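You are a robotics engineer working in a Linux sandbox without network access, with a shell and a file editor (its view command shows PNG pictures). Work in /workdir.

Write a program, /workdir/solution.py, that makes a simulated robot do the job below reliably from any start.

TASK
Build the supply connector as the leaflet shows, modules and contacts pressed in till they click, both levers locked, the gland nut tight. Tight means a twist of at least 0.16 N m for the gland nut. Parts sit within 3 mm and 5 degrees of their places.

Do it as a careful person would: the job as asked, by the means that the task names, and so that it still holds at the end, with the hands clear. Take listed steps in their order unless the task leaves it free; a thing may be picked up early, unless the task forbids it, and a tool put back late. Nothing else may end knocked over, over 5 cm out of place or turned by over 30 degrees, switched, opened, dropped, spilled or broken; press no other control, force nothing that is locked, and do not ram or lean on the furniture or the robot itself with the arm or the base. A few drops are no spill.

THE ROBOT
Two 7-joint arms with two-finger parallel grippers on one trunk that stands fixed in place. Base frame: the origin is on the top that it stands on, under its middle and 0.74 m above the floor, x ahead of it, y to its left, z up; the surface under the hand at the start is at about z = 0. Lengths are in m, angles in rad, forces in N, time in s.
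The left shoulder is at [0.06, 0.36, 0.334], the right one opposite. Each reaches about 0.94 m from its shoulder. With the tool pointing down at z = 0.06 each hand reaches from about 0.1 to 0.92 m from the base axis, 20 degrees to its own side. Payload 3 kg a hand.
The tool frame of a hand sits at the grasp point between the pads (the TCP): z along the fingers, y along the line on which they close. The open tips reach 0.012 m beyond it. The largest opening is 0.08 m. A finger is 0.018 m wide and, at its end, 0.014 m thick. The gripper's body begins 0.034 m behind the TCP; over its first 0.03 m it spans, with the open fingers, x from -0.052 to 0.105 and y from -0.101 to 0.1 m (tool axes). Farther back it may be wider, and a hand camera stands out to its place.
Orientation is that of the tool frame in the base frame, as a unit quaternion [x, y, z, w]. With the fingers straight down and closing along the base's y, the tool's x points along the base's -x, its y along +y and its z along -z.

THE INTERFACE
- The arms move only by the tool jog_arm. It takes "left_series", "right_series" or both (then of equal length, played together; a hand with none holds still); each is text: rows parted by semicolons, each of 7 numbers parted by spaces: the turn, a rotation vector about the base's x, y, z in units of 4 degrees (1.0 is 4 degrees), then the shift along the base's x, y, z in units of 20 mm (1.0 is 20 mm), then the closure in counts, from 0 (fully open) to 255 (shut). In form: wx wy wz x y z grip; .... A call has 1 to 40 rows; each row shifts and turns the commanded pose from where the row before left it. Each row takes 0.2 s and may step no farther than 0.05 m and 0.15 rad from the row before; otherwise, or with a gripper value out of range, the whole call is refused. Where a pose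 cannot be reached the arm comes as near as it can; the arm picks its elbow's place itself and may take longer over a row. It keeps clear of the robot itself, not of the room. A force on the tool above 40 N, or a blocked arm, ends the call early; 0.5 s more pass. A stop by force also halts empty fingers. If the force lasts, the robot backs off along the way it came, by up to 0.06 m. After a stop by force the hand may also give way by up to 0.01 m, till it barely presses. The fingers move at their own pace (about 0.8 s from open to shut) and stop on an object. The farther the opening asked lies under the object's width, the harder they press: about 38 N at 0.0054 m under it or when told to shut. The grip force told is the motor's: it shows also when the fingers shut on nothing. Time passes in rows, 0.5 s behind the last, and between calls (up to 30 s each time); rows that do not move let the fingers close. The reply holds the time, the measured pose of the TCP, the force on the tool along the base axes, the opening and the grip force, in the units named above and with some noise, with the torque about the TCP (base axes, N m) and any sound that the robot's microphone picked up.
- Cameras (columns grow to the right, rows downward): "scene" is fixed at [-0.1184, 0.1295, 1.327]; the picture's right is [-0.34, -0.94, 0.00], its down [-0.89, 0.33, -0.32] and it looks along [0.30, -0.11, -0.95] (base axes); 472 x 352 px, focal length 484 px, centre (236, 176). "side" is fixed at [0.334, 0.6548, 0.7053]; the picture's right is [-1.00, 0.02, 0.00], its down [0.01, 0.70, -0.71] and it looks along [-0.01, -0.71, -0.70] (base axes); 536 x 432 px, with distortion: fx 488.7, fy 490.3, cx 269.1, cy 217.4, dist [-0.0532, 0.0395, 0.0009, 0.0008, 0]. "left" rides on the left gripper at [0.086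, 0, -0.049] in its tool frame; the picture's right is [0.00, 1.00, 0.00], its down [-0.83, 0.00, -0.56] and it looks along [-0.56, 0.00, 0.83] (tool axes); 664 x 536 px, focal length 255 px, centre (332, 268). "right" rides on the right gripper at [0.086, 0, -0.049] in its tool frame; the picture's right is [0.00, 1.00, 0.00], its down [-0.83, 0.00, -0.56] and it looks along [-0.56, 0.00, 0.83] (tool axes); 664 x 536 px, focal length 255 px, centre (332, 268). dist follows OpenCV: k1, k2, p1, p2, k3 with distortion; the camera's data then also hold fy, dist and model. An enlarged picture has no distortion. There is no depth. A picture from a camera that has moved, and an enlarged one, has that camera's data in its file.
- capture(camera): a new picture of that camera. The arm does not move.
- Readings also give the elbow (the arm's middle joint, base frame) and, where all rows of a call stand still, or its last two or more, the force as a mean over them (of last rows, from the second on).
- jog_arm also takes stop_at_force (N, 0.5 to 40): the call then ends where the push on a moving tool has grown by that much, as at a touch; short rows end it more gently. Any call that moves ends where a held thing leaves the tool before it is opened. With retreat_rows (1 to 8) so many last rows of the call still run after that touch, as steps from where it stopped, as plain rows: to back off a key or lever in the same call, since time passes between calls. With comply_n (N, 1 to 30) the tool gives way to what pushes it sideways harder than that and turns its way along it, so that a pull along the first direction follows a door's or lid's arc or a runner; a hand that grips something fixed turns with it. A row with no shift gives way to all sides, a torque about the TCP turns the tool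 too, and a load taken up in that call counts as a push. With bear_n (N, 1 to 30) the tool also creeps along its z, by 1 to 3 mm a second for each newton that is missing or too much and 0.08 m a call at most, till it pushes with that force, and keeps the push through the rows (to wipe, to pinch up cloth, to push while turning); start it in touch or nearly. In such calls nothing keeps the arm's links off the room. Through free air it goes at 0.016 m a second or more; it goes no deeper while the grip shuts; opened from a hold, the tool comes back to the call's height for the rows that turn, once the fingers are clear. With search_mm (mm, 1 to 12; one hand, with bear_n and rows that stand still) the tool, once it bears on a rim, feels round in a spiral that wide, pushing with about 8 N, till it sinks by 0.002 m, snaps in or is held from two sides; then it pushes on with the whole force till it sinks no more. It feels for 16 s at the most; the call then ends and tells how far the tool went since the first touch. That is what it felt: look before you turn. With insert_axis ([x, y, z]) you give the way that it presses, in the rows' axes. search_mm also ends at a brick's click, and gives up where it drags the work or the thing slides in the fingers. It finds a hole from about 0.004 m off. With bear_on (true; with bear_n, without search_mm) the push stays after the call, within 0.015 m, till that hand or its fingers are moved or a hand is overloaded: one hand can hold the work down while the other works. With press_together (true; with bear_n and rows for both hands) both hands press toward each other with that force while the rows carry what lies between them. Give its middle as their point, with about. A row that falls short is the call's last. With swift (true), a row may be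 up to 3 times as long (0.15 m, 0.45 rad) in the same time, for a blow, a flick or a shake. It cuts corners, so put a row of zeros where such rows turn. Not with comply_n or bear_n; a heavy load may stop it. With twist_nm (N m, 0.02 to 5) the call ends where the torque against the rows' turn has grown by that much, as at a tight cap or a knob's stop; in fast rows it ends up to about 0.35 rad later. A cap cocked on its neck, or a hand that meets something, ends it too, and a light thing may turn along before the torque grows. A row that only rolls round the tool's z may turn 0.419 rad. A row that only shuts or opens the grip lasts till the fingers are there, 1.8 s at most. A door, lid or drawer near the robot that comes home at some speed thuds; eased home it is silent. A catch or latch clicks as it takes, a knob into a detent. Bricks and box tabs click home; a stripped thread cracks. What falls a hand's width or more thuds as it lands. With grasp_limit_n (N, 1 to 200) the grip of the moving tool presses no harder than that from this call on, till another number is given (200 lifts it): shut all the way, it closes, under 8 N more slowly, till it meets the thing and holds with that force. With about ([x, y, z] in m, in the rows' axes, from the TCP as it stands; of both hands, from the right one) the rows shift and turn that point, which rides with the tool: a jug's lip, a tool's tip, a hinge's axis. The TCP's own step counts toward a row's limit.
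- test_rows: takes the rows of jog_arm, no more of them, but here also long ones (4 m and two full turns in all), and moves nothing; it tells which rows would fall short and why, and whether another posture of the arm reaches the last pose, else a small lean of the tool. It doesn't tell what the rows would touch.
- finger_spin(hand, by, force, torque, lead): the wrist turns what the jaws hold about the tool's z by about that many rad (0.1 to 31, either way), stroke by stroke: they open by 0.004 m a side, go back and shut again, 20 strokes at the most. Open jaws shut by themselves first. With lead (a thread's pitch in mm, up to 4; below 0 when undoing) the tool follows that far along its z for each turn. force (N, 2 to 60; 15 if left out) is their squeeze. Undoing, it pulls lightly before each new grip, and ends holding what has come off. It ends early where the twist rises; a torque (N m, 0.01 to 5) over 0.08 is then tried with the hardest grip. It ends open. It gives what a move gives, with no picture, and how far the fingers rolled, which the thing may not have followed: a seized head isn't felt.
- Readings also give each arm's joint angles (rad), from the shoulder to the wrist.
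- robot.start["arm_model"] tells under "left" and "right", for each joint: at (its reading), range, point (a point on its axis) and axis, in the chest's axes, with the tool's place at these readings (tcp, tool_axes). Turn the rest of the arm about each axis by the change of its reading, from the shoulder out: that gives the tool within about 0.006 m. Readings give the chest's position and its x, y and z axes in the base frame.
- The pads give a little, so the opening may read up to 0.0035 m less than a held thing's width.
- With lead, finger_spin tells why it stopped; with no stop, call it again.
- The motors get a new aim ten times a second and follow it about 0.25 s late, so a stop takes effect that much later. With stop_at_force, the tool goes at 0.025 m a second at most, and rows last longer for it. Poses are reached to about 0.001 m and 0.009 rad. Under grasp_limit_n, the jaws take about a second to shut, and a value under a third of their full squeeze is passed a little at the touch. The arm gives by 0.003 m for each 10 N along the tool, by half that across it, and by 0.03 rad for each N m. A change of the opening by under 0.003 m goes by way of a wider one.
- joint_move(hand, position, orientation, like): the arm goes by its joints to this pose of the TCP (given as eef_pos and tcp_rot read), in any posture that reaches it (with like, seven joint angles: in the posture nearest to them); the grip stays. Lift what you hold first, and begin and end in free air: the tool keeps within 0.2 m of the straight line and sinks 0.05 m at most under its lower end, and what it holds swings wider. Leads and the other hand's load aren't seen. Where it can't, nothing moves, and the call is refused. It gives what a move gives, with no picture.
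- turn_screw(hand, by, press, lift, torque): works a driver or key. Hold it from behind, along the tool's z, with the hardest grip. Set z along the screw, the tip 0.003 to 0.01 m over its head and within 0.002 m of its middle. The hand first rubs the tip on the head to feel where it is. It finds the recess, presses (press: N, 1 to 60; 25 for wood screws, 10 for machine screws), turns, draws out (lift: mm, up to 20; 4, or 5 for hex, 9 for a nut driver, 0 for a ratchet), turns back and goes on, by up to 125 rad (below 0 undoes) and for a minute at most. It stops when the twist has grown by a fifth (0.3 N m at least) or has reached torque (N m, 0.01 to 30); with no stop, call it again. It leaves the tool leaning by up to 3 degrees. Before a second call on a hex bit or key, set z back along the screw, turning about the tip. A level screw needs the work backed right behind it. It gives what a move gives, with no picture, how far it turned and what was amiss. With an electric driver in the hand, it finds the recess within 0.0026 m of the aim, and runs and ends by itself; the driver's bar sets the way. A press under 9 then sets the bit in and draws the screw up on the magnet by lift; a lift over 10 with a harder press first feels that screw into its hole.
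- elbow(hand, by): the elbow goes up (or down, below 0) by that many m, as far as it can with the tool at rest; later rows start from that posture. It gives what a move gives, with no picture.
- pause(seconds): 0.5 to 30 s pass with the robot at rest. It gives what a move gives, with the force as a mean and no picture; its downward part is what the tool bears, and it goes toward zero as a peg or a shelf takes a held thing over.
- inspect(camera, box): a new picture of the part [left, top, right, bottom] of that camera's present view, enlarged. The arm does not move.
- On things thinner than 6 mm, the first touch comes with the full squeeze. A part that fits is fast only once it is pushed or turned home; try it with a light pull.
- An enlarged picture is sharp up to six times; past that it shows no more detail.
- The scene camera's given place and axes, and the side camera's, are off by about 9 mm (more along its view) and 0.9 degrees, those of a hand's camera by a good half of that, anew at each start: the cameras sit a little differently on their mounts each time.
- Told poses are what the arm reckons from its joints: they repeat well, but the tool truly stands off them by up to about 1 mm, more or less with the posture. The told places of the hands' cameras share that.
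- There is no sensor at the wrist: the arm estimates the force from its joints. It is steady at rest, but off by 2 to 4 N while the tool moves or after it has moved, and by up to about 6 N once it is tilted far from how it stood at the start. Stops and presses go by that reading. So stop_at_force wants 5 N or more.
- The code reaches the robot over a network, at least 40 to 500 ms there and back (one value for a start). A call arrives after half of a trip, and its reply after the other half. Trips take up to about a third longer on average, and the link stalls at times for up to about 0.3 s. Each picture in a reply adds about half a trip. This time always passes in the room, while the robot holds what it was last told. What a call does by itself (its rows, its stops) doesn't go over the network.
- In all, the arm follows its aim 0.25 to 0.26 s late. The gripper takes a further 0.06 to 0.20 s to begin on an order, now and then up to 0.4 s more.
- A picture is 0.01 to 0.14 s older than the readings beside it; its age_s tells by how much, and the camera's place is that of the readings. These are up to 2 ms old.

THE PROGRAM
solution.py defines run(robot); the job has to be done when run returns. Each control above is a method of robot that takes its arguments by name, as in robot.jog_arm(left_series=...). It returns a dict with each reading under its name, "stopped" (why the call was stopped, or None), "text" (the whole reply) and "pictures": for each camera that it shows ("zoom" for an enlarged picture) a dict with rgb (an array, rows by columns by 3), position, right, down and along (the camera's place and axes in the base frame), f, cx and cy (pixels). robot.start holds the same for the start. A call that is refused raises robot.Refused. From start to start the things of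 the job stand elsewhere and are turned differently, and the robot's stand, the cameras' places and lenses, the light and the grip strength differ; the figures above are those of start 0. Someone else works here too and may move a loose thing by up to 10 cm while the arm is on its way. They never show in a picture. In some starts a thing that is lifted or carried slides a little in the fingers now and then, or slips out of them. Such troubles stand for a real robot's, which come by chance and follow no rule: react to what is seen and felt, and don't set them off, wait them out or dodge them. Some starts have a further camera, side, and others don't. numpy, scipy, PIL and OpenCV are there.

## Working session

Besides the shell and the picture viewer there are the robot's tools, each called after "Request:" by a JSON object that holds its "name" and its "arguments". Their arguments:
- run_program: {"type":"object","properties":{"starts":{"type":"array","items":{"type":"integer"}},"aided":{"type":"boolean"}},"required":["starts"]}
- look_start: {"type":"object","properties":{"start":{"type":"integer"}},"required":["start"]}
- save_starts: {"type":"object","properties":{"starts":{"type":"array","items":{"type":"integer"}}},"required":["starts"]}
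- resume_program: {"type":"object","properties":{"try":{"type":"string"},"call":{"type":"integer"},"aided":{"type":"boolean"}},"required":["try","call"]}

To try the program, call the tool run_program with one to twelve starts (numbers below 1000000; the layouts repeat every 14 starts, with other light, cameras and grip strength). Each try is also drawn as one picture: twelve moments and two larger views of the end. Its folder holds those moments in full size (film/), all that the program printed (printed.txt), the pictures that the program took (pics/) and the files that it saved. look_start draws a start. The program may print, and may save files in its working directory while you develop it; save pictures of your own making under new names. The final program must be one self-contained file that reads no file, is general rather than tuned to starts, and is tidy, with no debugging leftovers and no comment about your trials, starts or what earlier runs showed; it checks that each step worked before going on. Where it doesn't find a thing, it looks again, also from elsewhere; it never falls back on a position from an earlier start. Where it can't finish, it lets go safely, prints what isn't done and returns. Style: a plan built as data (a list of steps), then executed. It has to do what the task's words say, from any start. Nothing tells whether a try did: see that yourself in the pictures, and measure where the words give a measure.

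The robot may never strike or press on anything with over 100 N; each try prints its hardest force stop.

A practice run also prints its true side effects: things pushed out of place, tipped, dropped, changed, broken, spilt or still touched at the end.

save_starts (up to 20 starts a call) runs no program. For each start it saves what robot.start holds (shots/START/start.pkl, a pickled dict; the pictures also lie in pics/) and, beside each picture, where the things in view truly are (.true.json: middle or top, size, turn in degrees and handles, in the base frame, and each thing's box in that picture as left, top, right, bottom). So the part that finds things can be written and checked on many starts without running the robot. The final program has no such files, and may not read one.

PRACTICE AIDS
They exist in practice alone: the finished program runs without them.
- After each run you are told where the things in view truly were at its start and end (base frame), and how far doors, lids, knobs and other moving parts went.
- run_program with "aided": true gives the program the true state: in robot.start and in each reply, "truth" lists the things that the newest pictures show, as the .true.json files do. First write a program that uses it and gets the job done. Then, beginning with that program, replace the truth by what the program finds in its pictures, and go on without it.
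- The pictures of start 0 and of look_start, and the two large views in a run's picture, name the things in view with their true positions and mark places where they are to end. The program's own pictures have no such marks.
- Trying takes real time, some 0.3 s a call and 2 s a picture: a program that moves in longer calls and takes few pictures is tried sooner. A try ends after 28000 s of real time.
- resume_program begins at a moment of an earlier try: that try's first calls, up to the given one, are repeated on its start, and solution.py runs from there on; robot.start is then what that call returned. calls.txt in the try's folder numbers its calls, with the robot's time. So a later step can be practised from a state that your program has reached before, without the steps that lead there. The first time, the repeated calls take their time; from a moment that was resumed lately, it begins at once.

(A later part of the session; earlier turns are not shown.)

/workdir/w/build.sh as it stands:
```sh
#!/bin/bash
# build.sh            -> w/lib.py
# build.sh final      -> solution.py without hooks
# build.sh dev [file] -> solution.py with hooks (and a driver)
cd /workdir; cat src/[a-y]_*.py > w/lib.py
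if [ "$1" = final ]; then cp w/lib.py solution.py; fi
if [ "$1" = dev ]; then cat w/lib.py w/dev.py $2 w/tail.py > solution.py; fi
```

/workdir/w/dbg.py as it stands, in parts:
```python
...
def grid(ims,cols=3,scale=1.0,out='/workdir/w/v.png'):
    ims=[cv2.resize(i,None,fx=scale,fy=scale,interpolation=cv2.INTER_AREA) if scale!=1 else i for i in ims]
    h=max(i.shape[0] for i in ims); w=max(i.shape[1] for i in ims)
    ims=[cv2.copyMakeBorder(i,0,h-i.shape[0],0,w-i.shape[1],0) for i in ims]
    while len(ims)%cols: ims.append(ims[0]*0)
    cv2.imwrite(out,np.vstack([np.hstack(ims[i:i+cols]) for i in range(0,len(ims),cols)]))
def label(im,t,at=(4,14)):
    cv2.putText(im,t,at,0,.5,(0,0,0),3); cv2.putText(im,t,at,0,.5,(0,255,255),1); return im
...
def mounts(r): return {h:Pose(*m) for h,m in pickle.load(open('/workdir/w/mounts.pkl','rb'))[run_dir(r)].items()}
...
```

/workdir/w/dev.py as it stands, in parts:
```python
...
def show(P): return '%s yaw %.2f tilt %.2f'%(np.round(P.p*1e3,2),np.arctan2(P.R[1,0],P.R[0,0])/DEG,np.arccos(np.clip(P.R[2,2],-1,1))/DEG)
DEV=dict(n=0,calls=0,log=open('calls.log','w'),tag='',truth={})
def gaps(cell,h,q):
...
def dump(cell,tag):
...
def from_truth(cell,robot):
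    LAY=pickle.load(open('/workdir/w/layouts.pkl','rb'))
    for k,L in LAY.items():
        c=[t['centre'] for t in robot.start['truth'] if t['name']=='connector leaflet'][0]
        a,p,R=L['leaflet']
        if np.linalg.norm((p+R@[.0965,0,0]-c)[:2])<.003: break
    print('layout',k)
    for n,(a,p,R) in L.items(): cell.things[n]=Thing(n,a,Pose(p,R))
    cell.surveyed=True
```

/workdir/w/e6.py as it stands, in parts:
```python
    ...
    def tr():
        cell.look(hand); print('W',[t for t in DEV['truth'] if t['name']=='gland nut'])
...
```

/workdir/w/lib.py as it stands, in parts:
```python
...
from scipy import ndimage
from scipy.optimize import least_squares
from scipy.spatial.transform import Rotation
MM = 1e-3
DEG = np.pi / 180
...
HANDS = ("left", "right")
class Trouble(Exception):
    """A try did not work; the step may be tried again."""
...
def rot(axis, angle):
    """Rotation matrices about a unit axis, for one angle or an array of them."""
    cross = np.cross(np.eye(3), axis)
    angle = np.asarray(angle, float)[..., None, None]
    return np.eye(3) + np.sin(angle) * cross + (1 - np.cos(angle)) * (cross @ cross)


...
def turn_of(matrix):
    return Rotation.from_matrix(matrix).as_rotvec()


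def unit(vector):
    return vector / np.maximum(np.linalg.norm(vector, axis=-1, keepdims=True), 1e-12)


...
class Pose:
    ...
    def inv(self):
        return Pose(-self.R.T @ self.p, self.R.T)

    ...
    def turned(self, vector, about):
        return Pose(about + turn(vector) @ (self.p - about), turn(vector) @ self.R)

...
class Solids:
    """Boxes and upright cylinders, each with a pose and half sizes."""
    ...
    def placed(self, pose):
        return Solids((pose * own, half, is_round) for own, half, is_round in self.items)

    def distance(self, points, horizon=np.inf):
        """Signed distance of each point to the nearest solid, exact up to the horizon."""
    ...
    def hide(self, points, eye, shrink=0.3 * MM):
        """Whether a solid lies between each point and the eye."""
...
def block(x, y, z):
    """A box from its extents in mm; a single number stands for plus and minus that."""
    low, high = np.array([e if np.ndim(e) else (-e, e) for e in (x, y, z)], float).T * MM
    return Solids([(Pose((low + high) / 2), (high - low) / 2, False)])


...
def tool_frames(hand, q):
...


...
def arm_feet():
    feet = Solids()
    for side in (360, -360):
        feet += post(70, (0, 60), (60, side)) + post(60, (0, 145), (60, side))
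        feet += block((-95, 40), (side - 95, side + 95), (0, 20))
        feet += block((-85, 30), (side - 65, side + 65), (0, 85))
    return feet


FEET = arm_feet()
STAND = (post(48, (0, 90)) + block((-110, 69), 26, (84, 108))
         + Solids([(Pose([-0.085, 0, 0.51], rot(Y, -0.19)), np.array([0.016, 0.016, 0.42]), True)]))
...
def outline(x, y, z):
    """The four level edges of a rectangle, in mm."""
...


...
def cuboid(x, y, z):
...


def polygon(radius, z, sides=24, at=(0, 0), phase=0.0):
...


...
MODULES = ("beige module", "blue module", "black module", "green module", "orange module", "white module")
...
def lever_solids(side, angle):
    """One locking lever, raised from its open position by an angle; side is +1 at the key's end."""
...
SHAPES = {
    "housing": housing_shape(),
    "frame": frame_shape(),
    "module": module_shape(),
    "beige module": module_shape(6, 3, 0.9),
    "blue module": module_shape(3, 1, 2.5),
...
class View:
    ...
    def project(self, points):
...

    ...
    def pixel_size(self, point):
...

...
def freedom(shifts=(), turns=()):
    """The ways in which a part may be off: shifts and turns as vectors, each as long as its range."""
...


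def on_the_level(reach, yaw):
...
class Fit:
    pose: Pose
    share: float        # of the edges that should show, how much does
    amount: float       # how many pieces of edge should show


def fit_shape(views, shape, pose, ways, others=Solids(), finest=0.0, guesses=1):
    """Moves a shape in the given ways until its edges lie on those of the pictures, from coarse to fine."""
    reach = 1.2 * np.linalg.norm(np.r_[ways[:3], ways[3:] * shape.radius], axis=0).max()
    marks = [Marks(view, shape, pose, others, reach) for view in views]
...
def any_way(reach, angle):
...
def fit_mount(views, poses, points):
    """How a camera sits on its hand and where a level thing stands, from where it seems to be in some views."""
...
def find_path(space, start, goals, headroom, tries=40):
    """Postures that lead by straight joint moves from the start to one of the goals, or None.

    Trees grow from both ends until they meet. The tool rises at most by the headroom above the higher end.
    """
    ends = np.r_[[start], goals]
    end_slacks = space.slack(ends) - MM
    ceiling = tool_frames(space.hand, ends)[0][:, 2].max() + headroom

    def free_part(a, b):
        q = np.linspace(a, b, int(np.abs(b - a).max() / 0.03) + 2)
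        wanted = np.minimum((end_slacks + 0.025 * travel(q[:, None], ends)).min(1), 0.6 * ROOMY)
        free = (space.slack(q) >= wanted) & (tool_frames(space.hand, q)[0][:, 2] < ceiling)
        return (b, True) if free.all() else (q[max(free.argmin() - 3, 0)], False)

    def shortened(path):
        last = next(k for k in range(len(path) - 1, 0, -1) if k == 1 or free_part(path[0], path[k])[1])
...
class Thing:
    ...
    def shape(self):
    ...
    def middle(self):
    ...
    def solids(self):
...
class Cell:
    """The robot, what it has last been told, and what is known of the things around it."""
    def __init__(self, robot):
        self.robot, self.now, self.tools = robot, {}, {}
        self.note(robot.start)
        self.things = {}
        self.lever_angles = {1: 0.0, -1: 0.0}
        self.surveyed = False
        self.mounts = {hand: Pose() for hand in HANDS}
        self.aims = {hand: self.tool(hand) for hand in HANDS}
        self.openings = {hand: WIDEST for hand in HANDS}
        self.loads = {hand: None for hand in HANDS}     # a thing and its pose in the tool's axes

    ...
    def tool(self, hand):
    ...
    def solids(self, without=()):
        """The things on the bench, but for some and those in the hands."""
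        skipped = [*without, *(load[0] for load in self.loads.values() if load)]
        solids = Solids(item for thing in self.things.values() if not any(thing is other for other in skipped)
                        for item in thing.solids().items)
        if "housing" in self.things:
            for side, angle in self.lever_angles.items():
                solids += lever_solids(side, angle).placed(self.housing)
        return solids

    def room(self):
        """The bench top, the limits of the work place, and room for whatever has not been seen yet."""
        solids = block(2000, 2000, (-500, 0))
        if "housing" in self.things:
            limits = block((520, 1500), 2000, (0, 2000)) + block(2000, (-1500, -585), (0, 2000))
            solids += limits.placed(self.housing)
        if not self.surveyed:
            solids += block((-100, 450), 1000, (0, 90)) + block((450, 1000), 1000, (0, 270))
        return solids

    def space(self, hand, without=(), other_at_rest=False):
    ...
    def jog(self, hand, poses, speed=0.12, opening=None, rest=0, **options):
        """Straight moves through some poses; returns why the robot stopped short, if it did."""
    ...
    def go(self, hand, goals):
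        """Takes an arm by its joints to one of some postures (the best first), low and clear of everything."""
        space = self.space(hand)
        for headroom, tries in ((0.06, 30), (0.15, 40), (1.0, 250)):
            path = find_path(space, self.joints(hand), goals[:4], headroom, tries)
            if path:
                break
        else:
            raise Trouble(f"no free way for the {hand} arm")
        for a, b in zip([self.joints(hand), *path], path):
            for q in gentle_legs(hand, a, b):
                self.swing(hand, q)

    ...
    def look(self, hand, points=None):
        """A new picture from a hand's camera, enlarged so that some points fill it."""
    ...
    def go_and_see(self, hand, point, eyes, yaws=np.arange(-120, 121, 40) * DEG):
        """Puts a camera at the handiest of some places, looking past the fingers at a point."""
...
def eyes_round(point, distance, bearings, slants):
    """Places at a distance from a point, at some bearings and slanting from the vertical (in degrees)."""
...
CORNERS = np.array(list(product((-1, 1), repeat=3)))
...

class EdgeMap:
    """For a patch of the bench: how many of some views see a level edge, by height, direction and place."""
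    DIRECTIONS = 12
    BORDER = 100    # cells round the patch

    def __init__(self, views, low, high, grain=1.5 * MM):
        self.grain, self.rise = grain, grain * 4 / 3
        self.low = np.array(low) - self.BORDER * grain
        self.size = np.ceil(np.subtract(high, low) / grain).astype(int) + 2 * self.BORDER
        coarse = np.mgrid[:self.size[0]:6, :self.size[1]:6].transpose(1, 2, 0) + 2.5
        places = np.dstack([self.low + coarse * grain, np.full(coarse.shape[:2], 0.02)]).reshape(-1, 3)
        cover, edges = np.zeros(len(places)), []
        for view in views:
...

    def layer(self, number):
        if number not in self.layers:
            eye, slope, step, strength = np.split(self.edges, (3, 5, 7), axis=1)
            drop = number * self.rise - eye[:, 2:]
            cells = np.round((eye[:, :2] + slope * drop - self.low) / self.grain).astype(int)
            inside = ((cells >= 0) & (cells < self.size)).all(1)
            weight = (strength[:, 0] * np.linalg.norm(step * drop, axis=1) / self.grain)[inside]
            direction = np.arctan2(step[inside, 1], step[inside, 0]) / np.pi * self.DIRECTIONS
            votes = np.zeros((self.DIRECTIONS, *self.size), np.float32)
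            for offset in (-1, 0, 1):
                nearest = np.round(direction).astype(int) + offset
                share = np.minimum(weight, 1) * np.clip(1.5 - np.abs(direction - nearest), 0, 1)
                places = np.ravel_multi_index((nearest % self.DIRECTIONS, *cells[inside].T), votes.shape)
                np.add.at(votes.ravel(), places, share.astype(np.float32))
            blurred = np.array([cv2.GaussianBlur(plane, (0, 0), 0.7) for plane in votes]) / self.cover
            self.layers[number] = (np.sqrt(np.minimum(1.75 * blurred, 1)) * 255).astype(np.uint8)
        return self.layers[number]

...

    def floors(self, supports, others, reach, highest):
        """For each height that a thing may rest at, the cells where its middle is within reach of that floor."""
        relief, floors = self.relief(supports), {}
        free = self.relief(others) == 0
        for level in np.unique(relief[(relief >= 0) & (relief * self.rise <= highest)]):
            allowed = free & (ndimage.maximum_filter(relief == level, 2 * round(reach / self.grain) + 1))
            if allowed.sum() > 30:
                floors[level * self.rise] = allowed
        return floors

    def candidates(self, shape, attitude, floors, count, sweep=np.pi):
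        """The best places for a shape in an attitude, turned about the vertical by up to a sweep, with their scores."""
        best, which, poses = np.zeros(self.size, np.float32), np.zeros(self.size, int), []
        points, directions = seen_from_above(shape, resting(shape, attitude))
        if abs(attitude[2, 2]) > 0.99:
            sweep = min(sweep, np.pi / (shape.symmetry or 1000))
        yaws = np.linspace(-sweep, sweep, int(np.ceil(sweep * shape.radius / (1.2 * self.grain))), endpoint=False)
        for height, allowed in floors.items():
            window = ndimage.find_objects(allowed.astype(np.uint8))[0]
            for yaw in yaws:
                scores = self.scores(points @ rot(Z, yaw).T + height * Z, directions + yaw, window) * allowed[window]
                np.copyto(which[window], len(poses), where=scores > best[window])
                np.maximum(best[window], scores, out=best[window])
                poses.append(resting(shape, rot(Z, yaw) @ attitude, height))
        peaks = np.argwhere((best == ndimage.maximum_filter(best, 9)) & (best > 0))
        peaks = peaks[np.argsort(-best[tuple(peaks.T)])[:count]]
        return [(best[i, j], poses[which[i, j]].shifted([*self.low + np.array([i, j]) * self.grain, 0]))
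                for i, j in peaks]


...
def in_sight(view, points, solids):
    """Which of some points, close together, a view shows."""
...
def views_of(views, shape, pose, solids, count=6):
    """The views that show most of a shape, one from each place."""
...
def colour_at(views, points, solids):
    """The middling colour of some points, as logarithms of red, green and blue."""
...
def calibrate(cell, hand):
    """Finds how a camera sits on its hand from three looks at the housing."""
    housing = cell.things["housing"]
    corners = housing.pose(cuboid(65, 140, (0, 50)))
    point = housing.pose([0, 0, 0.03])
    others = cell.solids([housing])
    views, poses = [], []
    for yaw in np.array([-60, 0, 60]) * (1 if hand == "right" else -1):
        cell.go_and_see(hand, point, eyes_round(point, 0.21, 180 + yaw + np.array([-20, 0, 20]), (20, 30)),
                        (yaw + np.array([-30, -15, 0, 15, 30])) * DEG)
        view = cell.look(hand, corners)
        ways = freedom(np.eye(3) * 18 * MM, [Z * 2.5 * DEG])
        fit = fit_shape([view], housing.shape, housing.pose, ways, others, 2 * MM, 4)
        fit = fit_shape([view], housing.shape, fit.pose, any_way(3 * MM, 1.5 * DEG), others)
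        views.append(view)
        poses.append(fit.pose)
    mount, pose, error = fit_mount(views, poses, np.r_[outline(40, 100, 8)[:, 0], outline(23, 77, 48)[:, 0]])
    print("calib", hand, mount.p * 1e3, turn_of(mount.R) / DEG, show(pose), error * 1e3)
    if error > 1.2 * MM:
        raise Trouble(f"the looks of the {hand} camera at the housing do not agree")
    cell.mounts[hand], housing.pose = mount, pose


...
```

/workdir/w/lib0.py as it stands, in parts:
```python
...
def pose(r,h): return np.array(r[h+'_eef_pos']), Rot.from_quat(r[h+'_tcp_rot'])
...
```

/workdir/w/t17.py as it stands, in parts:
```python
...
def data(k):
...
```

```bash
cd /workdir && python - <<'E'
s=open('src/g_find.py').read()
s=s.replace('''        for height, allowed in floors.items():
            window = ndimage.find_objects(allowed.astype(np.uint8))[0]
            for yaw in yaws:
                scores = self.scores(points @ rot(Z, yaw).T + height * Z, directions + yaw, window) * allowed[window]
''','''        aside = np.minimum(0.7 * np.ptp(points, axis=0), 0.025)[:2, None] * [X, Y] / self.grain
        for height, allowed in floors.items():
            window = ndimage.find_objects(allowed.astype(np.uint8))[0]
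            wider = tuple(slice(side.start - self.RIM, side.stop + self.RIM) for side in window)
            for yaw in yaws:
                scores = self.scores(points @ rot(Z, yaw).T + height * Z, directions + yaw, wider)
                shifts = np.round(np.r_[[0 * X], aside, -aside] @ rot(Z, yaw).T).astype(int) + self.RIM
                own, *beside = (scores[i:i + len(scores) - 2 * self.RIM, j:j + scores.shape[1] - 2 * self.RIM]
                                for i, j, _ in shifts)
                scores = (own - BETA * np.maximum.reduce(beside)) * allowed[window]
''')
s=s.replace('''    BORDER = 100    # cells round the patch
''','''    BORDER = 120    # cells round the patch
    RIM = 26
''')
s=s.replace('''class EdgeMap:''','''BETA = 0.6


class EdgeMap:''')
s=s.replace('''    def layer(self, number):''','''    def forget(self, solids):
        """Drops the edges that are seen on some solids."""
        for eye in np.unique(self.edges[:, :3], axis=0):
            rows = np.flatnonzero((self.edges[:, :3] == eye).all(1))
            ends = np.c_[eye[:2] - self.edges[rows, 3:5] * eye[2], np.zeros(len(rows))]
            self.edges[rows[solids.hide(ends, eye, -1.5 * MM)], 7] = 0
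        self.edges, self.layers = self.edges[self.edges[:, 7] > 0], {}

    def layer(self, number):''')
open('src/g_find.py','w').write(s)
E
./w/build.sh; cd w; cat > t24.py <<'E'
from t17 import *
import lib
UP,FACE,SIDE,DOWN=np.eye(3),rot(X,90*DEG),rot(Y,90*DEG),rot(Y,180*DEG)
K=[('nut',[UP,FACE@rot(Z,90*DEG)],.005,.012),('module',[UP,FACE,SIDE],.005,.012),('plug',[UP,FACE],.003,.012),('contact',[UP,FACE,rot(X,30*DEG)],.004,.012)]
for k in map(int,sys.argv[1:]):
    vs,T=data(k); H=T['housing'].pose; hy=H.p[1]; t0=time.time()
    E=EdgeMap(vs,(-.03,hy-.585),(.55,hy+.585))
    sup=T['housing'].solids(); lev=lever_solids(1,0).placed(H)+lever_solids(-1,0).placed(H); oth=FEET+STAND+T['leaflet'].solids()
    for x in T.values():
        if x.kind in('tray','rack'): sup+=x.solids()
        if x.kind in('hood','frame','gasket','rest'): oth+=x.solids()
    t=time.time(); E.forget(Solids(oth.items[len(FEET.items+STAND.items):])+lev+block(29,82.6,(0,47)).placed(H)); print(k,'forget',time.time()-t)
    for kind,Rs,reach,top in K:
        S=SHAPES[kind]; tr=[x for x in T.values() if x.kind==kind]; known=sup+oth+lev; t=time.time()
        F=E.floors(sup,oth,reach,top); o='  '+kind
        for ai,R in enumerate(Rs):
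            o+=' |'
            for s,P in E.candidates(S,R,F,len(tr)+2 if ai==0 else 4):
                m=P(S.middle); d=[np.linalg.norm(x.middle-m) for x in tr]; x=tr[np.argmin(d)]
                ot=min(T.values(),key=lambda x:x.solids().distance(m[None])[0])
                tag=('*' if abs(abs(x.pose.R[2,2])-abs(R[2,2]))<.1 else '~') if min(d)<.012 else '~' if min(d)<.03 else ot.kind[:2] if ot.solids().distance(m[None])[0]<.02 else '?'
                if tag!='~': o+=' %d%s'%(s*100,tag)
        print(o)
        new=Solids()
        for x in tr: new+=x.solids()
        oth+=new; E.forget(new)
E
export OMP_NUM_THREADS=1 OPENBLAS_NUM_THREADS=1; (python t24.py 0 1 2 3 4 5 6 > /tmp/o1 2>&1 &  python t24.py 7 8 9 10 11 13 > /tmp/o2 2>&1; wait); cat /tmp/o1 /tmp/o2
```

```text
0 forget 2.6708271503448486
  nut | 58* 33mo 30mo | 34mo 33mo 33mo 32mo
  module | 57* 54* 53* 53* 51* 45* 23? | |
  plug | 52* 28? 26? | 36? 36? 34? 33?
  contact | 36* 28? 28* 20ho | 31ho 31ho 30ho 29? | 28? 24?
1 forget 2.8737893104553223
  nut | 59* 33mo 31mo | 39mo 35mo 33mo 33?
  module | 59* 52* 50* 48* 43* 40* 23ra 23? | |
  plug | 63* 25? 23? | 45? 40? 33?
  contact | 33* 29* 19ho 19? | 31? 30ho 29ho 28ho |
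2 forget 2.8192343711853027
  nut | 63* 34mo 29mo | 33mo 32mo 31mo 31mo
  module | 56* 55* 53* 51* 51* 48* 34? 34? | 31tr |
  plug | 53* 27? 21ho | 37? 36? 34?
  contact | 39* 32* 25? 19ho | 32ho 32? 32ho 30ho | 33? 32?
3 forget 2.690894365310669
  nut | 56* 30mo 28mo | 35mo 33mo 31mo 30mo
  module | 57* 54* 53* 50* 50* 48* 27tr | 32tr |
  plug | 59* 22? 20? | 40? 40? 39? 36?
  contact | 39* 28* 24ho 23? | 34? 32? 30ho 30ho | 30? 26?
4 forget 2.586740255355835
  nut | 65* 32mo 29mo | 39mo 34mo 33? 33mo
  module | 54* 47* 46* 46* 46* 46* 25ra | |
  plug | 54* 25? 24? | 41? 38? 35ra
  contact | 31* 23* 22ho 20? | 37? 32ho 31ho 29ho | 29? 27?
5 forget 2.832437038421631
  nut | 48* 31mo 31mo | 41mo 33mo 32mo 31?
  module | 60* 58* 56* 55* 54* 52* 24ra 24? | |
  plug | 60* 30? 23? | 43? 39? 30ra
  contact | 40* 31* 23? 21ho | 34? 31ho 31ho | 27?
6 forget 2.6462326049804688
  nut | 58* 29mo 29? | 34mo 32mo 32mo 31?
  module | 54* 53* 48* 46* 41* 26ra 25tr | 60* |
  plug | 52* 26? 22? | 46? 40? 32?
  contact | 36* 31* 22ho 21? | 33? 31ho 31ho 30ho | 30?
7 forget 2.860822916030884
  nut | 46* 32mo 32mo | 32mo 31mo 31mo 31mo
  module | 59* 58* 55* 55* 53* 47* 35? 26ra | 34ra |
  plug | 53* 29? 24? | 36? 35ra 34? 34?
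  contact | 36* 20? 19? 18ho | 34ho 33* 31ho 30ho | 30? 26?
8 forget 2.8836522102355957
  nut | 64* 31mo 30mo | 36mo 32mo 32mo 30mo
  module | 59* 55* 55* 44* 44* 42* 26ra 25ra | 34ra |
  plug | 57* 22? 19? | 32ra 32? 30?
  contact | 37* 35* 24ho 22ho | 33ho 32ho 31ho 30ho | 32? 27?
9 forget 3.167614221572876
  nut | 60* 28mo 28mo | 35? 34mo 34mo 32mo
  module | 55* 53* 53* 51* 47* 46* 28* 27ra | |
  plug | 54* 21? 20? | 38? 33? 31?
  contact | 33* 23? 23? 22? | 43* 34ho 31? 30ho | 29? 28?
10 forget 2.8307836055755615
  nut | 56* 35mo 32mo | 38mo 32mo 31? 31mo
  module | 61* 52* 51* 49* 45* 27? 24ho | 53* |
  plug | 56* 27? 26? | 38? 37? 36?
  contact | 35* 32* 29? 24? | 35ho 32ho 31ho 30ho | 31? 30? 28?
11 forget 2.6868791580200195
  nut | 52* 32mo 32mo | 35mo 34mo 33mo 33mo
  module | 58* 54* 53* 53* 52* 48* 33? 26ra | 33ra |
  plug | 62* 23? 23? | 36? 33? 32ra
  contact | 36* 34* 22? 19ho | 31ho 31ho 31ho 29ho | 32? 26?
13 forget 2.692195415496826
  nut | 69* 31mo 27mo | 35mo 34mo 34mo 31mo
  module | 63* 59* 52* 51* 51* 50* 27ra 25? | 37ra |
  plug | 61* 21? 21? | 34ra 32? 30ra
  contact | 27* 24? 23ho 23? | 34ho 32ho 31ho 31ho | 29? 28* 25?
```

```bash
cd /workdir/w; cat > t25.py <<'E'
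from t17 import *
UP,FACE,SIDE,DOWN=np.eye(3),rot(X,90*DEG),rot(Y,90*DEG),rot(Y,180*DEG)
def crop(v,m,r=.03,n=90):
    c=v.project(m); s=r/v.pixel_size(m); u,w=np.meshgrid(np.linspace(-s,s,n),np.linspace(-s,s,n))
    return cv2.remap(np.ascontiguousarray(v.rgb[...,::-1]),(np.dstack([u,w])+c).astype(np.float32),None,cv2.INTER_CUBIC)
rows=[]
for k in map(int,sys.argv[1:]):
    vs,T=data(k); H=T['housing'].pose; hy=H.p[1]; t0=time.time()
    E=EdgeMap(vs,(-.03,hy-.585),(.55,hy+.585))
    sup=T['housing'].solids(); lev=lever_solids(1,0).placed(H)+lever_solids(-1,0).placed(H); oth=Solids()
    for x in T.values():
        if x.kind in('tray','rack'): sup+=x.solids()
        elif x.kind not in('contact','housing'): oth+=x.solids()
    E.forget(oth+lev+block(29,82.6,(0,47)).placed(H)); oth+=FEET+STAND; known=sup+oth+lev
    S=SHAPES['contact']; tr=[x for x in T.values() if x.kind=='contact']; F=E.floors(sup,oth,.004,.012)
    for R,n in ((UP,4),(FACE,3)):
        for s,P in E.candidates(S,R,F,n):
            m=P(S.middle); d=min(np.linalg.norm(x.middle-m) for x in tr); vv=views_of(vs,S,P,known)
            f=fit_shape(vv,S,P,on_the_level(3*MM,10*DEG),known); g=[fit_shape([v],S,f.pose,freedom([X*MM,Y*MM]),known) for v in vv]
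            c=[crop(v,m) for v in vv[:4]]; c+=[np.zeros((90,90,3),np.uint8)]*(4-len(c))
            rows.append(label(label(np.hstack(c),'%d %s %.2f %.2f %.2f %s'%(k,'U' if R is UP else 'L',s,f.share,np.mean([a.share for a in g] or 0),'TRUE' if d<.01 else '')),str(np.round(m*1e3)),(4,85)))
n=len(rows)//7; grid([rows[j*7+i] for i in range(7) for j in range(n)],n)
E
python t25.py 0 4 9 13
```

```text
(no output)
```

View /workdir/w/v.png

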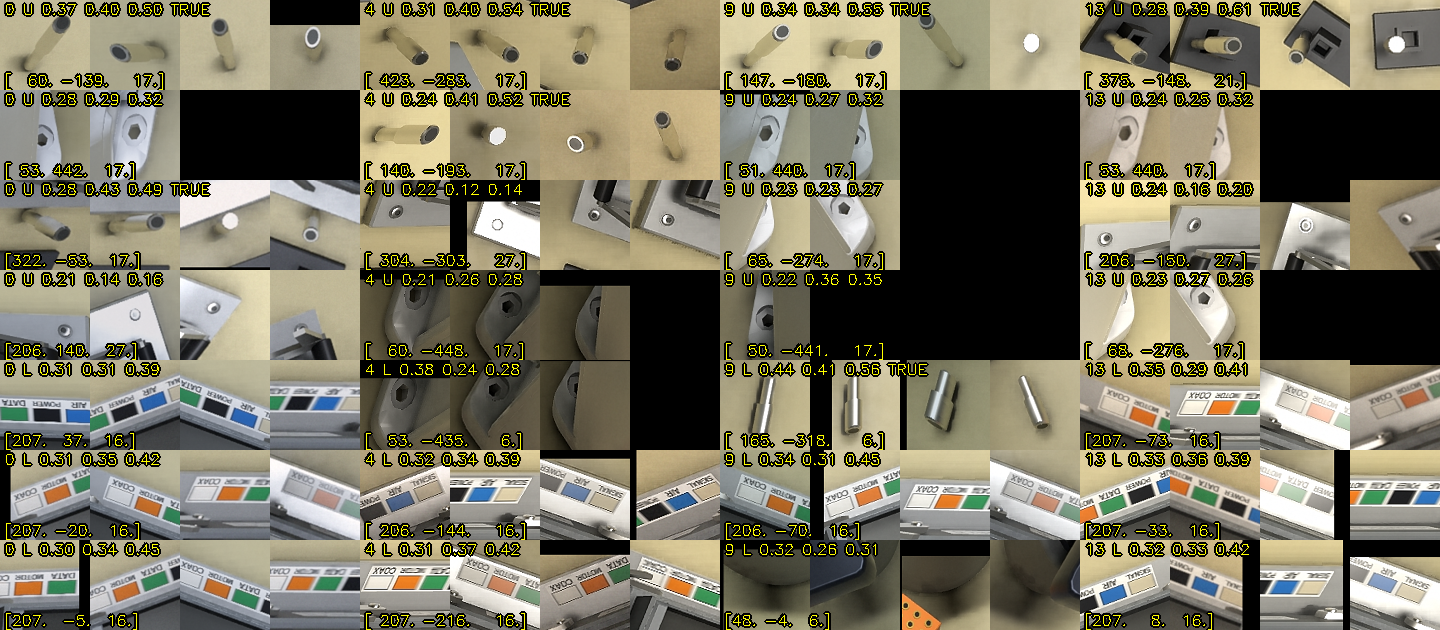

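```bash
cd /workdir/w; cat > t26.py <<'E'
from t17 import *
D={}
for k in (0,1,2,3,4,5,6,7,8,9,10,11,13):
    vs,T=data(k); allS=sum((x.solids() for x in T.values()),Solids())
    for n in MODULES:
        t=T[n]; vv=views_of(vs,t.shape,t.pose,allS)
        pts=t.pose(np.array([[x,y,z] for x in(-10,0,10) for y in(-9,9) for z in (8,18,28)]+[[x,y,z] for x in(-15,15) for y in(-4,4) for z in (8,18,28)])*MM)
        top=t.pose(np.array([[x,y,36] for x in np.linspace(-13,13,9) for y in np.linspace(-7,7,5)])*MM)
        ring=polygon(90,0,40,t.middle[:2]/MM)[:,0]; ring=ring[(allS+FEET+STAND).distance(ring)>.008]
        b=colour_at(vv,ring,allS)
        D.setdefault(n,[]).append(np.r_[colour_at(vv,pts,allS)-b,colour_at(vv,top,allS)-b,b])
f=lambda c:np.c_[c[:,0]-c[:,1],c[:,2]-c[:,1],c.mean(1)]
for n,a in D.items():
    a=np.array(a)
    for nm,c in(('side',a[:,:3]),('top',a[:,3:6])): c=f(c); print('%-14s'%n,nm,c.mean(0).round(2),c.min(0).round(2),c.max(0).round(2))
c=f(a[:,6:]); print('bench',c.mean(0),c.min(0),c.max(0))
E
python t26.py
```

```text
beige module   side [ 0.02 -0.03 -0.55] [-0.04 -0.14 -0.9 ] [0.07 0.13 0.1 ]
beige module   top [-0.    0.07  0.05] [-0.05  0.04 -0.32] [0.01 0.1  0.18]
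blue module    side [-0.28  0.36 -0.84] [-0.46  0.25 -1.04] [-0.13  0.68 -0.42]
blue module    top [-0.43  0.54 -0.34] [-0.57  0.02 -0.45] [-0.01  0.68 -0.05]
black module   side [-0.01  0.01 -1.24] [-0.07 -0.08 -1.63] [ 0.02  0.24 -0.9 ]
black module   top [-0.05  0.23 -1.23] [-0.08  0.18 -1.37] [-0.02  0.28 -1.06]
green module   side [-0.41 -0.16 -1.05] [-0.56 -0.3  -1.34] [-0.23  0.05 -0.82]
green module   top [-0.61 -0.17 -0.46] [-0.74 -0.2  -0.52] [-0.5  -0.12 -0.42]
orange module  side [ 0.43 -0.37 -0.85] [ 0.32 -0.51 -0.95] [ 0.51 -0.24 -0.79]
orange module  top [ 0.43 -0.51 -0.37] [ 0.36 -0.64 -0.53] [ 0.53 -0.37 -0.3 ]
white module   side [-0.    0.04 -0.37] [-0.05 -0.02 -0.68] [ 0.02  0.16 -0.23]
white module   top [-0.03  0.17  0.21] [-0.05  0.11  0.08] [-0.01  0.2   0.32]
bench [ 0.0578 -0.2345  5.0934] [ 0.0245 -0.311   4.8869] [ 0.0992 -0.1613  5.2426]
```

```bash
cd /workdir && python - <<'E'
s=open('src/g_find.py').read()
s=s.replace('BETA = 0.6\n\n\n','').replace('BETA *','0.6 *')
s=s.replace('''    RIM = 26
''','''    RIM = 18        # cells by which a shape is tried beside a place
''')
s=s.replace('''        """The best places for a shape in an attitude, turned about the vertical by up to a sweep, with their scores."""''',
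'''        """The best places for a shape in an attitude, turned about the vertical by up to a sweep, with their scores.

        A place counts less if the shape fits beside it too, as it does along some longer edge.
        """''')
s=s.replace('''        aside = np.minimum(0.7 * np.ptp(points, axis=0), 0.025)[:2, None] * [X, Y] / self.grain
''','''        aside = np.minimum(0.7 * np.ptp(points, axis=0) / self.grain, self.RIM - 1)[:2, None] * [X, Y]
''')
s=s.replace('''    def floors(self, supports, others, reach, highest):
        """For each height that a thing may rest at, the cells where its middle is within reach of that floor."""''','''    def floors(self, supports=Solids(), others=Solids(), reach=0.0, highest=0.0):
        """For each height that a thing may rest at, the cells that are within reach of such a floor."""''')
s=s.replace('''            ends = np.c_[eye[:2] - self.edges[rows, 3:5] * eye[2], np.zeros(len(rows))]
            self.edges[rows[solids.hide(ends, eye, -1.5 * MM)], 7] = 0
''','''            ends = np.c_[eye[:2] - self.edges[rows, 3:5] * eye[2], np.zeros(len(rows))]
            ends, end_of = np.unique(np.round(ends / MM) @ [1, 1j, 0], return_inverse=True)
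            covered = solids.hide(np.c_[ends.real, ends.imag, 0 * ends.real] * MM, eye, -1.5 * MM)
            self.edges[rows[covered[end_of]], 7] = 0
''')
s+='''

def weigh(views, shape, pose, ways, others):
    """Fits a shape to some views at once, then judges it in each by itself, as every camera is a little off."""
    pose = fit_shape(views, shape, pose, ways, others, 3 * MM, 2).pose
    fits = [fit_shape([view], shape, pose, freedom(view.pose.R.T[:2] * MM), others) for view in views]
    amount = sum(fit.amount for fit in fits)
    return Fit(pose, sum(fit.share * fit.amount for fit in fits) / (amount + 5), amount)


def spot_fixture(views, shape, low, high, heights, grain):
    """The best fit of a large thing that faces the robot somewhere in a patch."""
    edge_map = EdgeMap(views, low, high, grain)
    floors = dict.fromkeys(heights, edge_map.floors()[0])
    ways = freedom([X * 3 * grain, Y * 3 * grain, Z * grain * (len(heights) > 1)], [Z * 3 * DEG])
    fits = [(score, fit_shape(views_of(views, shape, pose, Solids()), shape, pose, ways, finest=grain, guesses=2))
            for score, pose in edge_map.candidates(shape, np.eye(3), floors, 3, 35 * DEG)]
    return max(fits, key=lambda entry: entry[0] + entry[1].share, default=(0, Fit(Pose(), 0, 0)))[1]
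'''
open('src/g_find.py','w').write(s)
s=open('src/b_kin.py').read()
s=s.replace("feet += block((-95, 40), (side - 95, side + 95), (0, 20))","feet += block((-95, 82), (side - 95, side + 95), (0, 20))")
open('src/b_kin.py','w').write(s)
s=open('src/a_head.py').read()
s=s.replace("from scipy.optimize import least_squares","from scipy.optimize import least_squares, linear_sum_assignment")
open('src/a_head.py','w').write(s)
s=open('src/f_cell.py').read()
s=s.replace('''        if not self.surveyed:
            solids += block((-100, 450), 1000, (0, 90)) + block((450, 1000), 1000, (0, 270))
''','''        if "leaflet" not in self.things:
            solids += block((450, 1000), 1000, (0, 270))
        if self.searching:
            solids += block((-100, 1000), 1000, (0, 90))
''').replace("self.surveyed = False","self.searching = True")
s=s.replace('''        for headroom, tries in ((0.06, 30), (0.15, 40), (1.0, 250)):''','''        for headroom, tries in ((0.06, 30), (0.15, 60), (0.35, 250)):''')
open('src/f_cell.py','w').write(s)
s=open('src/e_paths.py').read()
s=s.replace('''    ceiling = tool_frames(space.hand, ends)[0][:, 2].max() + headroom
''','''    highest = tool_frames(space.hand, ends)[0][:, 2].max()
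    ceiling = max(min(highest + headroom, 0.6), highest + 0.04)
''')
open('src/e_paths.py','w').write(s)
E
cat > src/g_survey.py <<'E'


# ------------------------------------------------------------------ survey

@dataclass
class Sort:
    """What there is of one kind on the bench."""
    names: tuple
    reach: float = 0.0      # how far from its middle the thing that bears it may be
    tumbles: tuple = ()     # how it may lie, if it doesn't stand
    needed: bool = True


ON_FACE, ON_SIDE, UPSIDE_DOWN = rot(X, 90 * DEG), rot(Y, 90 * DEG), rot(Y, 180 * DEG)
SORTS = {
    "tray": Sort(("tray",), needed=False),
    "rest": Sort(("rest",), needed=False),
    "hood": Sort(("hood",), 0.04, (ON_SIDE,)),
    "frame": Sort(("frame",), 0.04, (ON_SIDE, UPSIDE_DOWN)),
    "gasket": Sort(("gasket",), 0.06),
    "rack": Sort(("rack",), needed=False),
    "module": Sort(MODULES, 0.006, (ON_FACE, ON_SIDE)),
    "nut": Sort(("nut",), 0.006, (ON_SIDE, UPSIDE_DOWN)),
    "plug": Sort(("plug",), 0.004, (ON_FACE,)),
    "contact": Sort(("first contact", "second contact"), 0.004, tuple(rot(X, np.array([90, 30, 60, 150, 180]) * DEG))),
}
SUPPORTS = ("housing", "tray", "rack", "rest")
# Logarithms of red over green, blue over green and brightness, each less the bench's own.
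TINTS = {"beige module": (0, 0.07, 0.05), "blue module": (-0.45, 0.57, -0.35), "black module": (-0.05, 0.23, -1.23),
         "green module": (-0.61, -0.17, -0.46), "orange module": (0.43, -0.51, -0.37), "white module": (-0.03, 0.17, 0.21)}
SURE, WORTH_A_LOOK, PROVEN = 0.88, 0.6, 0.47


@dataclass
class Sighting:
    pose: Pose
    score: float
    views: list


def missing(cell):
    return [name for sort in SORTS.values() for name in sort.names if sort.needed and name not in cell.things]


def hands_for(point):
    return HANDS if point[1] > 0 else HANDS[::-1]


def take_station(cell, point, eyes):
    """Brings one of the cameras to one of some places; tells which, or None."""
    for hand in hands_for(point):
        try:
            cell.go_and_see(hand, point, eyes)
            return hand
        except Trouble:
            continue
    return None


def find_housing(cell):
    shape = SHAPES["housing"]
    for y, bearing in ((0.01, 45), (-0.1, -45), (0.15, 180), (-0.25, 180)):
        point = np.array([0.27, y, 0])
        hand = take_station(cell, point, eyes_round(point, 0.45, bearing + np.array([-45, 0, 45]), (10, 20)))
        if hand:
            fit = spot_fixture([cell.look(hand)], shape, (0.1, -0.45), (0.45, 0.45), (-0.012, 0, 0.012), 3 * MM)
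            DEBUG("housing", show(fit.pose), fit.share)
            if fit.share > 0.45:
                cell.things["housing"] = Thing("housing", "housing", Pose(fit.pose.p * [1, 1, 0], fit.pose.R), True)
                return
    raise Trouble("the housing is not to be seen")


def calibrate(cell, hand):
    """Finds how a camera sits on its hand from three looks at the housing."""
    housing = cell.things["housing"]
    point, others = housing.pose([0, 0, 0.03]), cell.solids([housing])
    views, poses = [], []
    for yaw in (np.array([-60, 0, 60]) + 7 * cell.tries) * (1 if hand == "right" else -1):
        cell.go_and_see(hand, point, eyes_round(point, 0.21, 180 + yaw + np.array([-20, 0, 20]), (20, 30)),
                        (yaw + np.array([-30, -15, 0, 15, 30])) * DEG)
        views.append(cell.look(hand, housing.pose(cuboid(70, 145, (0, 50)))))
        fit = spot_fixture(views[-1:], housing.shape, point[:2] - 0.04, point[:2] + 0.04, np.arange(-4, 5) * 4 * MM, 3 * MM)
        poses.append(fit_shape(views[-1:], housing.shape, fit.pose, any_way(3 * MM, 1.5 * DEG), others, guesses=2).pose)
    mount, pose, error = fit_mount(views, poses, np.r_[outline(40, 100, 8)[:, 0], outline(23, 77, 48)[:, 0]])
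    DEBUG("calib", hand, mount.p * 1e3, turn_of(mount.R) / DEG, show(pose), error * 1e3)
    if error > 1.2 * MM:
        raise Trouble(f"the looks of the {hand} camera at the housing do not agree")
    cell.mounts[hand], housing.pose = mount, pose


def scan(cell, stations, distance, slants, low, high, tile):
    """Enlarged pictures of the tiles of a patch, from stations that are each a point and a bearing from it."""
    counts = np.ceil(np.subtract(high, low) / tile - 0.1).astype(int)
    size = np.subtract(high, low) / counts
    grid = np.array(list(product(np.linspace(-0.02, 1.02, 7), repeat=2)))
    tiles = [np.concatenate([np.c_[low + (grid + index) * size, np.full(len(grid), z)] for z in (0, 0.04)])
             for index in np.ndindex(*counts)]
    views = []
    for point, bearing in stations:
        hand = take_station(cell, point, eyes_round(point, distance, bearing + np.array([-20, 0, 20]), slants))
        if hand:
            lens = cell.lens(hand)
            for points in tiles:
                seen = in_sight(lens, points, Solids()) & (unit(lens.pose.p - points)[:, 2] > 0.6)
                if seen.mean() > 0.5:
                    views.append(cell.look(hand, points[seen]))
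            if "leaflet" not in cell.things and np.cos(bearing * DEG) < 0:
                views.append(cell.look(hand))
    return views


def search_bench(cell, _, bearings):
    middle = cell.housing.p
    low, high = np.array([-0.035, middle[1] - 0.58]), np.array([middle[0] + 0.29, middle[1] + 0.58])
    stations = [(middle + Y * y, bearings[k]) for side in (-1, 1)
                for y, k in ((0.14 * side, 0), (0.14 * side, 1), (0.42 * side, 1), (0.42 * side, 0))]
    views = scan(cell, stations, 0.42, (15, 23), low, high, 0.29)
    if "leaflet" not in cell.things:
        fit = spot_fixture(views, SHAPES["leaflet"], (0.48, middle[1] - 0.4), (0.75, middle[1] + 0.4), (0,), 4 * MM)
        DEBUG("leaflet", show(fit.pose), fit.share)
        if fit.share > 0.35:
            cell.things["leaflet"] = Thing("leaflet", "leaflet", fit.pose, True)
    take_stock(cell, views, low, high)


def search_round(cell, point, bearings, tile=0.3):
    point = point * [1, 1, 0]
    low, high = point[:2] - 0.15, point[:2] + 0.15
    take_stock(cell, scan(cell, [(point, bearing) for bearing in bearings], 0.3, (18, 28), low, high, tile), low, high)


def search(cell, near=None):
    """Looks for the parts whose places aren't known, first round a point if there is one, and ever more widely."""
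    rounds = [(search_round, (180, 90, 0, -90))] * (near is not None) + [
        (search_bench, (180, 0)), (search_round, (135, 45, -45, -135), 0.15), (search_bench, (120, -60))]
    cell.searching = True
    for look, *manner in rounds:
        if missing(cell):
            look(cell, cell.housing.p if near is None else near, *manner)
    cell.searching = False


def take_stock(cell, views, low, high):
    """Finds the missing things in some views of a patch: first on open ground, then among the other things."""
    for thing in list(cell.things.values()):
        if not thing.fitted and has_gone(cell, thing, views):
            del cell.things[thing.name]
    ruled_out = []
    for anywhere in (False, True):
        edge_map, forgotten = EdgeMap(views, low, high), []
        for kind, sort in SORTS.items():
            lacking = sum(name not in cell.things for name in sort.names)
            if not lacking or not missing(cell) or (not sort.needed and (anywhere or "frame" not in missing(cell) and kind != "rack")):
                continue
            if not anywhere and sort.reach < 0.01:
                edge_map.forget(clutter(cell, forgotten))
            found = detect(cell, edge_map, views, kind, lacking, anywhere, ruled_out)
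            for name, sighting in christened(cell, kind, found):
                cell.things[name] = Thing(name, kind, right_way_round(cell, name, kind, sighting))
                DEBUG("FOUND", name, show(cell.things[name].pose), "%.2f" % sighting.score, anywhere)
        if not missing(cell):
            return


def has_gone(cell, thing, views):
    others = cell.solids([thing])
    views = views_of(views, thing.shape, thing.pose, others)
    return len(views) > 2 and weigh(views, thing.shape, thing.pose, on_the_level(2 * MM, 2 * DEG), others).share < 0.3


def clutter(cell, done):
    """Solids round the things whose edges could be taken for a small part's, but for those already done."""
    solids = Solids()
    for thing in cell.things.values():
        if thing.name == "housing" and thing.name not in done:
            solids += (block(29, 82.6, (0, 47)) + block((-54, -33), 66, (0, 10))).placed(thing.pose) + cell.levers()
        elif thing.name not in (*done, "tray", "rack"):
            solids += thing.solids()
    done[:] = cell.things
    return solids


def detect(cell, edge_map, views, kind, count, anywhere, ruled_out):
    """Up to so many sightings of a kind. Those that are doubtful or don't stand upright get a closer look."""
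    sort, shape, solids = SORTS[kind], SHAPES[kind], cell.solids()
    loose = [thing for thing in cell.things.values() if thing.kind not in SUPPORTS and not thing.fitted]
    floors = edge_map.floors(cell.solids(loose), sum((thing.solids() for thing in loose), FEET + STAND), sort.reach,
                             0.125 if anywhere else 0.013)
    ways = on_the_level(3 * MM, min(10 * DEG, 4 * MM / shape.radius))

    def sightings(attitude, number, handicap):
        for score, pose in edge_map.candidates(shape, attitude, floors, number):
            best = views_of(views, shape, pose, solids)
            fit = weigh(best, shape, pose, ways, solids)
            if solids.distance(fit.pose(shape.skin), 0.01).min() > -4 * MM:
                yield Sighting(fit.pose, score + fit.share - handicap, best)

    def apart(sighting, others):
        return all(shape.solids.placed(other.pose).distance(sighting.pose(shape.skin)).min() > MM for other in others)

    ranking = list(sightings(np.eye(3), count + 2, 0))
    if sum(sighting.score > SURE for sighting in ranking) < count:
        ranking += [sighting for attitude in sort.tumbles for sighting in sightings(attitude, 4, 0.08)]
    found, looks = [], count + 4 if sort.needed else 0
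    for sighting in sorted(ranking, key=lambda sighting: -sighting.score):
        if len(found) == count or sighting.score < WORTH_A_LOOK or not apart(sighting, found):
            continue
        DEBUG("  cand", kind, show(sighting.pose), "%.2f" % sighting.score)
        if sighting.score > SURE and sighting.pose.R[2, 2] > 0.99 and not anywhere:
            found.append(sighting)
        elif looks and apart(sighting, [other for sort_of, other in ruled_out if sort_of == kind]):
            closer, looks = examine(cell, shape, sighting.pose), looks - 1
            if closer.score > PROVEN:
                found.append(closer)
            else:
                ruled_out.append((kind, sighting))
    return found


def look_alikes(shape, pose):
    """A pose and those in which the same box holds the shape another way round."""
    centre = Pose(shape.middle * Z)
    axes = [X] if shape.symmetry != 1 else [X, Y, Z]
    return [pose] + [pose * centre * Pose(R=rot(axis, np.pi)) * centre.inv() for axis in axes]


def examine(cell, shape, pose):
    """Looks closely and from three sides at a thing, which may also lie askew."""
    point, solids, views = pose(shape.middle), cell.solids(), []
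    for bearing in (180, 60, -60):
        eyes = eyes_round(point, 0.2 + shape.radius, bearing + np.array([-40, -20, 0, 20, 40]), (25, 38))
        hand = take_station(cell, point, eyes)
        if hand:
            views.append(cell.look(hand, point + CORNERS * (shape.radius + 0.012) * [1, 1, 0.5]))
    starts = look_alikes(shape, pose) if shape is not SHAPES["module"] else [pose]
    spin = min(15 * DEG, 6 * MM / shape.radius)
    level = [weigh(views, shape, start, freedom(np.diag([4, 4, 2]) * MM, [Z * spin]), solids) for start in starts]
    starts = [fit.pose.turned(tip * spin, point) for fit in level for tip in (0 * X, X, -X, Y, -Y)]
    askew = [weigh(views, shape, start, any_way(4 * MM, spin), solids) for start in starts]
    level, askew = (max(fits, key=Fit.evidence) for fits in (level, askew))
    fit = askew if askew.share > level.share + 0.05 else level
    DEBUG("    examined", len(views), "level", show(level.pose), "%.2f" % level.share, "askew", show(askew.pose), "%.2f" % askew.share, int(fit.amount))
    return Sighting(fit.pose, fit.share, views)


def christened(cell, kind, sightings):
    """Pairs of a name and a sighting; modules are told apart by colour and by their holes."""
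    if kind != "module" or not sightings:
        return zip((name for name in SORTS[kind].names if name not in cell.things), sightings)
    names = [name for name in MODULES if name not in cell.things or not cell.things[name].fitted]
    solids, costs = cell.solids(), []
    for sighting in sightings:
        points = sighting.pose(np.array(list(product(np.linspace(-15, 15, 9), (-9, -5, 0, 5, 9), np.arange(0, 37, 4)))) * MM)
        ring = polygon(70, 0, 60, sighting.pose.p[:2] / MM)[:, 0]
        ring = ring[(solids + FEET + STAND).distance(ring) > 6 * MM]
        top = points[points[:, 2] > points[:, 2].max() - 1.5 * MM]
        red, green, blue = colour_at(sighting.views, top, solids) - colour_at(sighting.views, ring, solids)
        tint = np.array([red - green, blue - green, (red + green + blue) / 3])
        costs.append([np.linalg.norm((tint - TINTS[name]) * [1, 1, 0.4]) + 0.1 * (name in cell.things)
                      - 0.5 * max(fit.share for fit in ways_round(cell, SHAPES[name], sighting)) for name in names])
        DEBUG("  tint", tint.round(2), np.round(costs[-1], 2))
    return [(names[column], sightings[row]) for row, column in zip(*linear_sum_assignment(costs))]


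def ways_round(cell, shape, sighting):
    ways = on_the_level(2 * MM, min(3 * DEG, 2 * MM / shape.radius))
    return [weigh(sighting.views, shape, pose, ways, cell.solids()) for pose in look_alikes(shape, sighting.pose)]


def right_way_round(cell, name, kind, sighting):
    """The pose of a sighted thing once a module's holes and the frame's red key have been heeded."""
    if kind not in ("module", "frame"):
        return sighting.pose
    shape = SHAPES.get(name, SHAPES[kind])
    if kind == "frame":
        ways = on_the_level(9 * MM, 2 * DEG)
        fits = [weigh(sighting.views, shape, pose, ways, cell.solids()) for pose in look_alikes(shape, sighting.pose)]
        key = np.array(list(product((-15, -10, -5), (67.5, 70), (0, 9, 18)))) * MM
        bonuses = [min(colour_at(sighting.views, fit.pose(key), shape.solids.placed(fit.pose)) @ [1, -1, 0], 0.5) for fit in fits]
    else:
        fits, bonuses = ways_round(cell, shape, sighting), (0, 0)
    merits = [fit.evidence() / max(fits[0].amount, 1) + bonus + 0.12 * (fit.pose.R[2, 2] > 0.9) for fit, bonus in zip(fits, bonuses)]
    DEBUG("  round", name, np.round(merits, 2), np.round(bonuses, 2))
    return fits[int(np.argmax(merits))].pose
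E
python - <<'E'
s=open('/workdir/src/d_sight.py').read()
s=s.replace('''    amount: float       # how many pieces of edge should show
''','''    amount: float       # how many pieces of edge should show

    def evidence(self):
        """How many more pieces of edge show than would by chance."""
        return (self.share - 0.3) * self.amount
''')
open('/workdir/src/d_sight.py','w').write(s)
s=open('/workdir/src/f_cell.py').read()
s=s.replace('''        if "housing" in self.things:
            for side, angle in self.lever_angles.items():
                solids += lever_solids(side, angle).placed(self.housing)
        return solids
''','''        return solids + self.levers() if "housing" in self.things else solids

    def levers(self, sides=(1, -1)):
        return sum((lever_solids(side, self.lever_angles[side]) for side in sides), Solids()).placed(self.housing)
''').replace("        self.searching = True\n","        self.searching = True\n        self.tries = 0      # how often the present step has failed\n")
open('/workdir/src/f_cell.py','w').write(s)
s=open('/workdir/w/dev.py').read()
s=s.replace("DEV=dict(","DEBUG=print\nDEV=dict(").replace("cell.surveyed=True","cell.searching=False")
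s=s.replace("    for n,(a,p,R) in L.items(): cell.things[n]=Thing(n,a,Pose(p,R))","    for n,(a,p,R) in L.items():\n        n={'contact':'first contact','contact2':'second contact'}.get(n,n); cell.things[n]=Thing(n,a,Pose(p,R),a in('housing','leaflet'))")
open('/workdir/w/dev.py','w').write(s)
E
cat > w/build.sh <<'E'
#!/bin/bash
# build.sh            -> w/lib.py
# build.sh final      -> solution.py without hooks
# build.sh dev [file] -> solution.py with hooks (and a driver)
cd /workdir; cat src/[a-z]_*.py > w/lib.py
if [ "$1" = final ]; then grep -v '^ *DEBUG(' w/lib.py > solution.py; fi
if [ "$1" = dev ]; then cat w/lib.py w/dev.py $2 w/tail.py > solution.py; fi
cat >> w/lib.py <<'F'

DEBUG=print
def show(P): return '%s yaw %.2f tilt %.2f'%(np.round(P.p*1e3,2),np.arctan2(P.R[1,0],P.R[0,0])/DEG,np.arccos(np.clip(P.R[2,2],-1,1))/DEG)
F
E
cat > w/e7.py <<'E'

def run(robot):
    cell=Cell(robot); t=time.process_time()
    for h in HANDS:
        T=cell.tool(h); cell.jog(h,[Pose([*T.p[:2],max(T.p[2],0.36)],T.R)],0.2)
    find_housing(cell)
    for h in HANDS: calibrate(cell,h)
    dump(cell,'cal'); print('CPU',time.process_time()-t)
    search(cell); print('CPU',time.process_time()-t)
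    dump(cell,'sur'); print('missing',missing(cell),file=DEV['real'])
E
./w/build.sh dev w/e7.py; python -c "import solution"; rm -f calls.log
```

```text
(no output)
```

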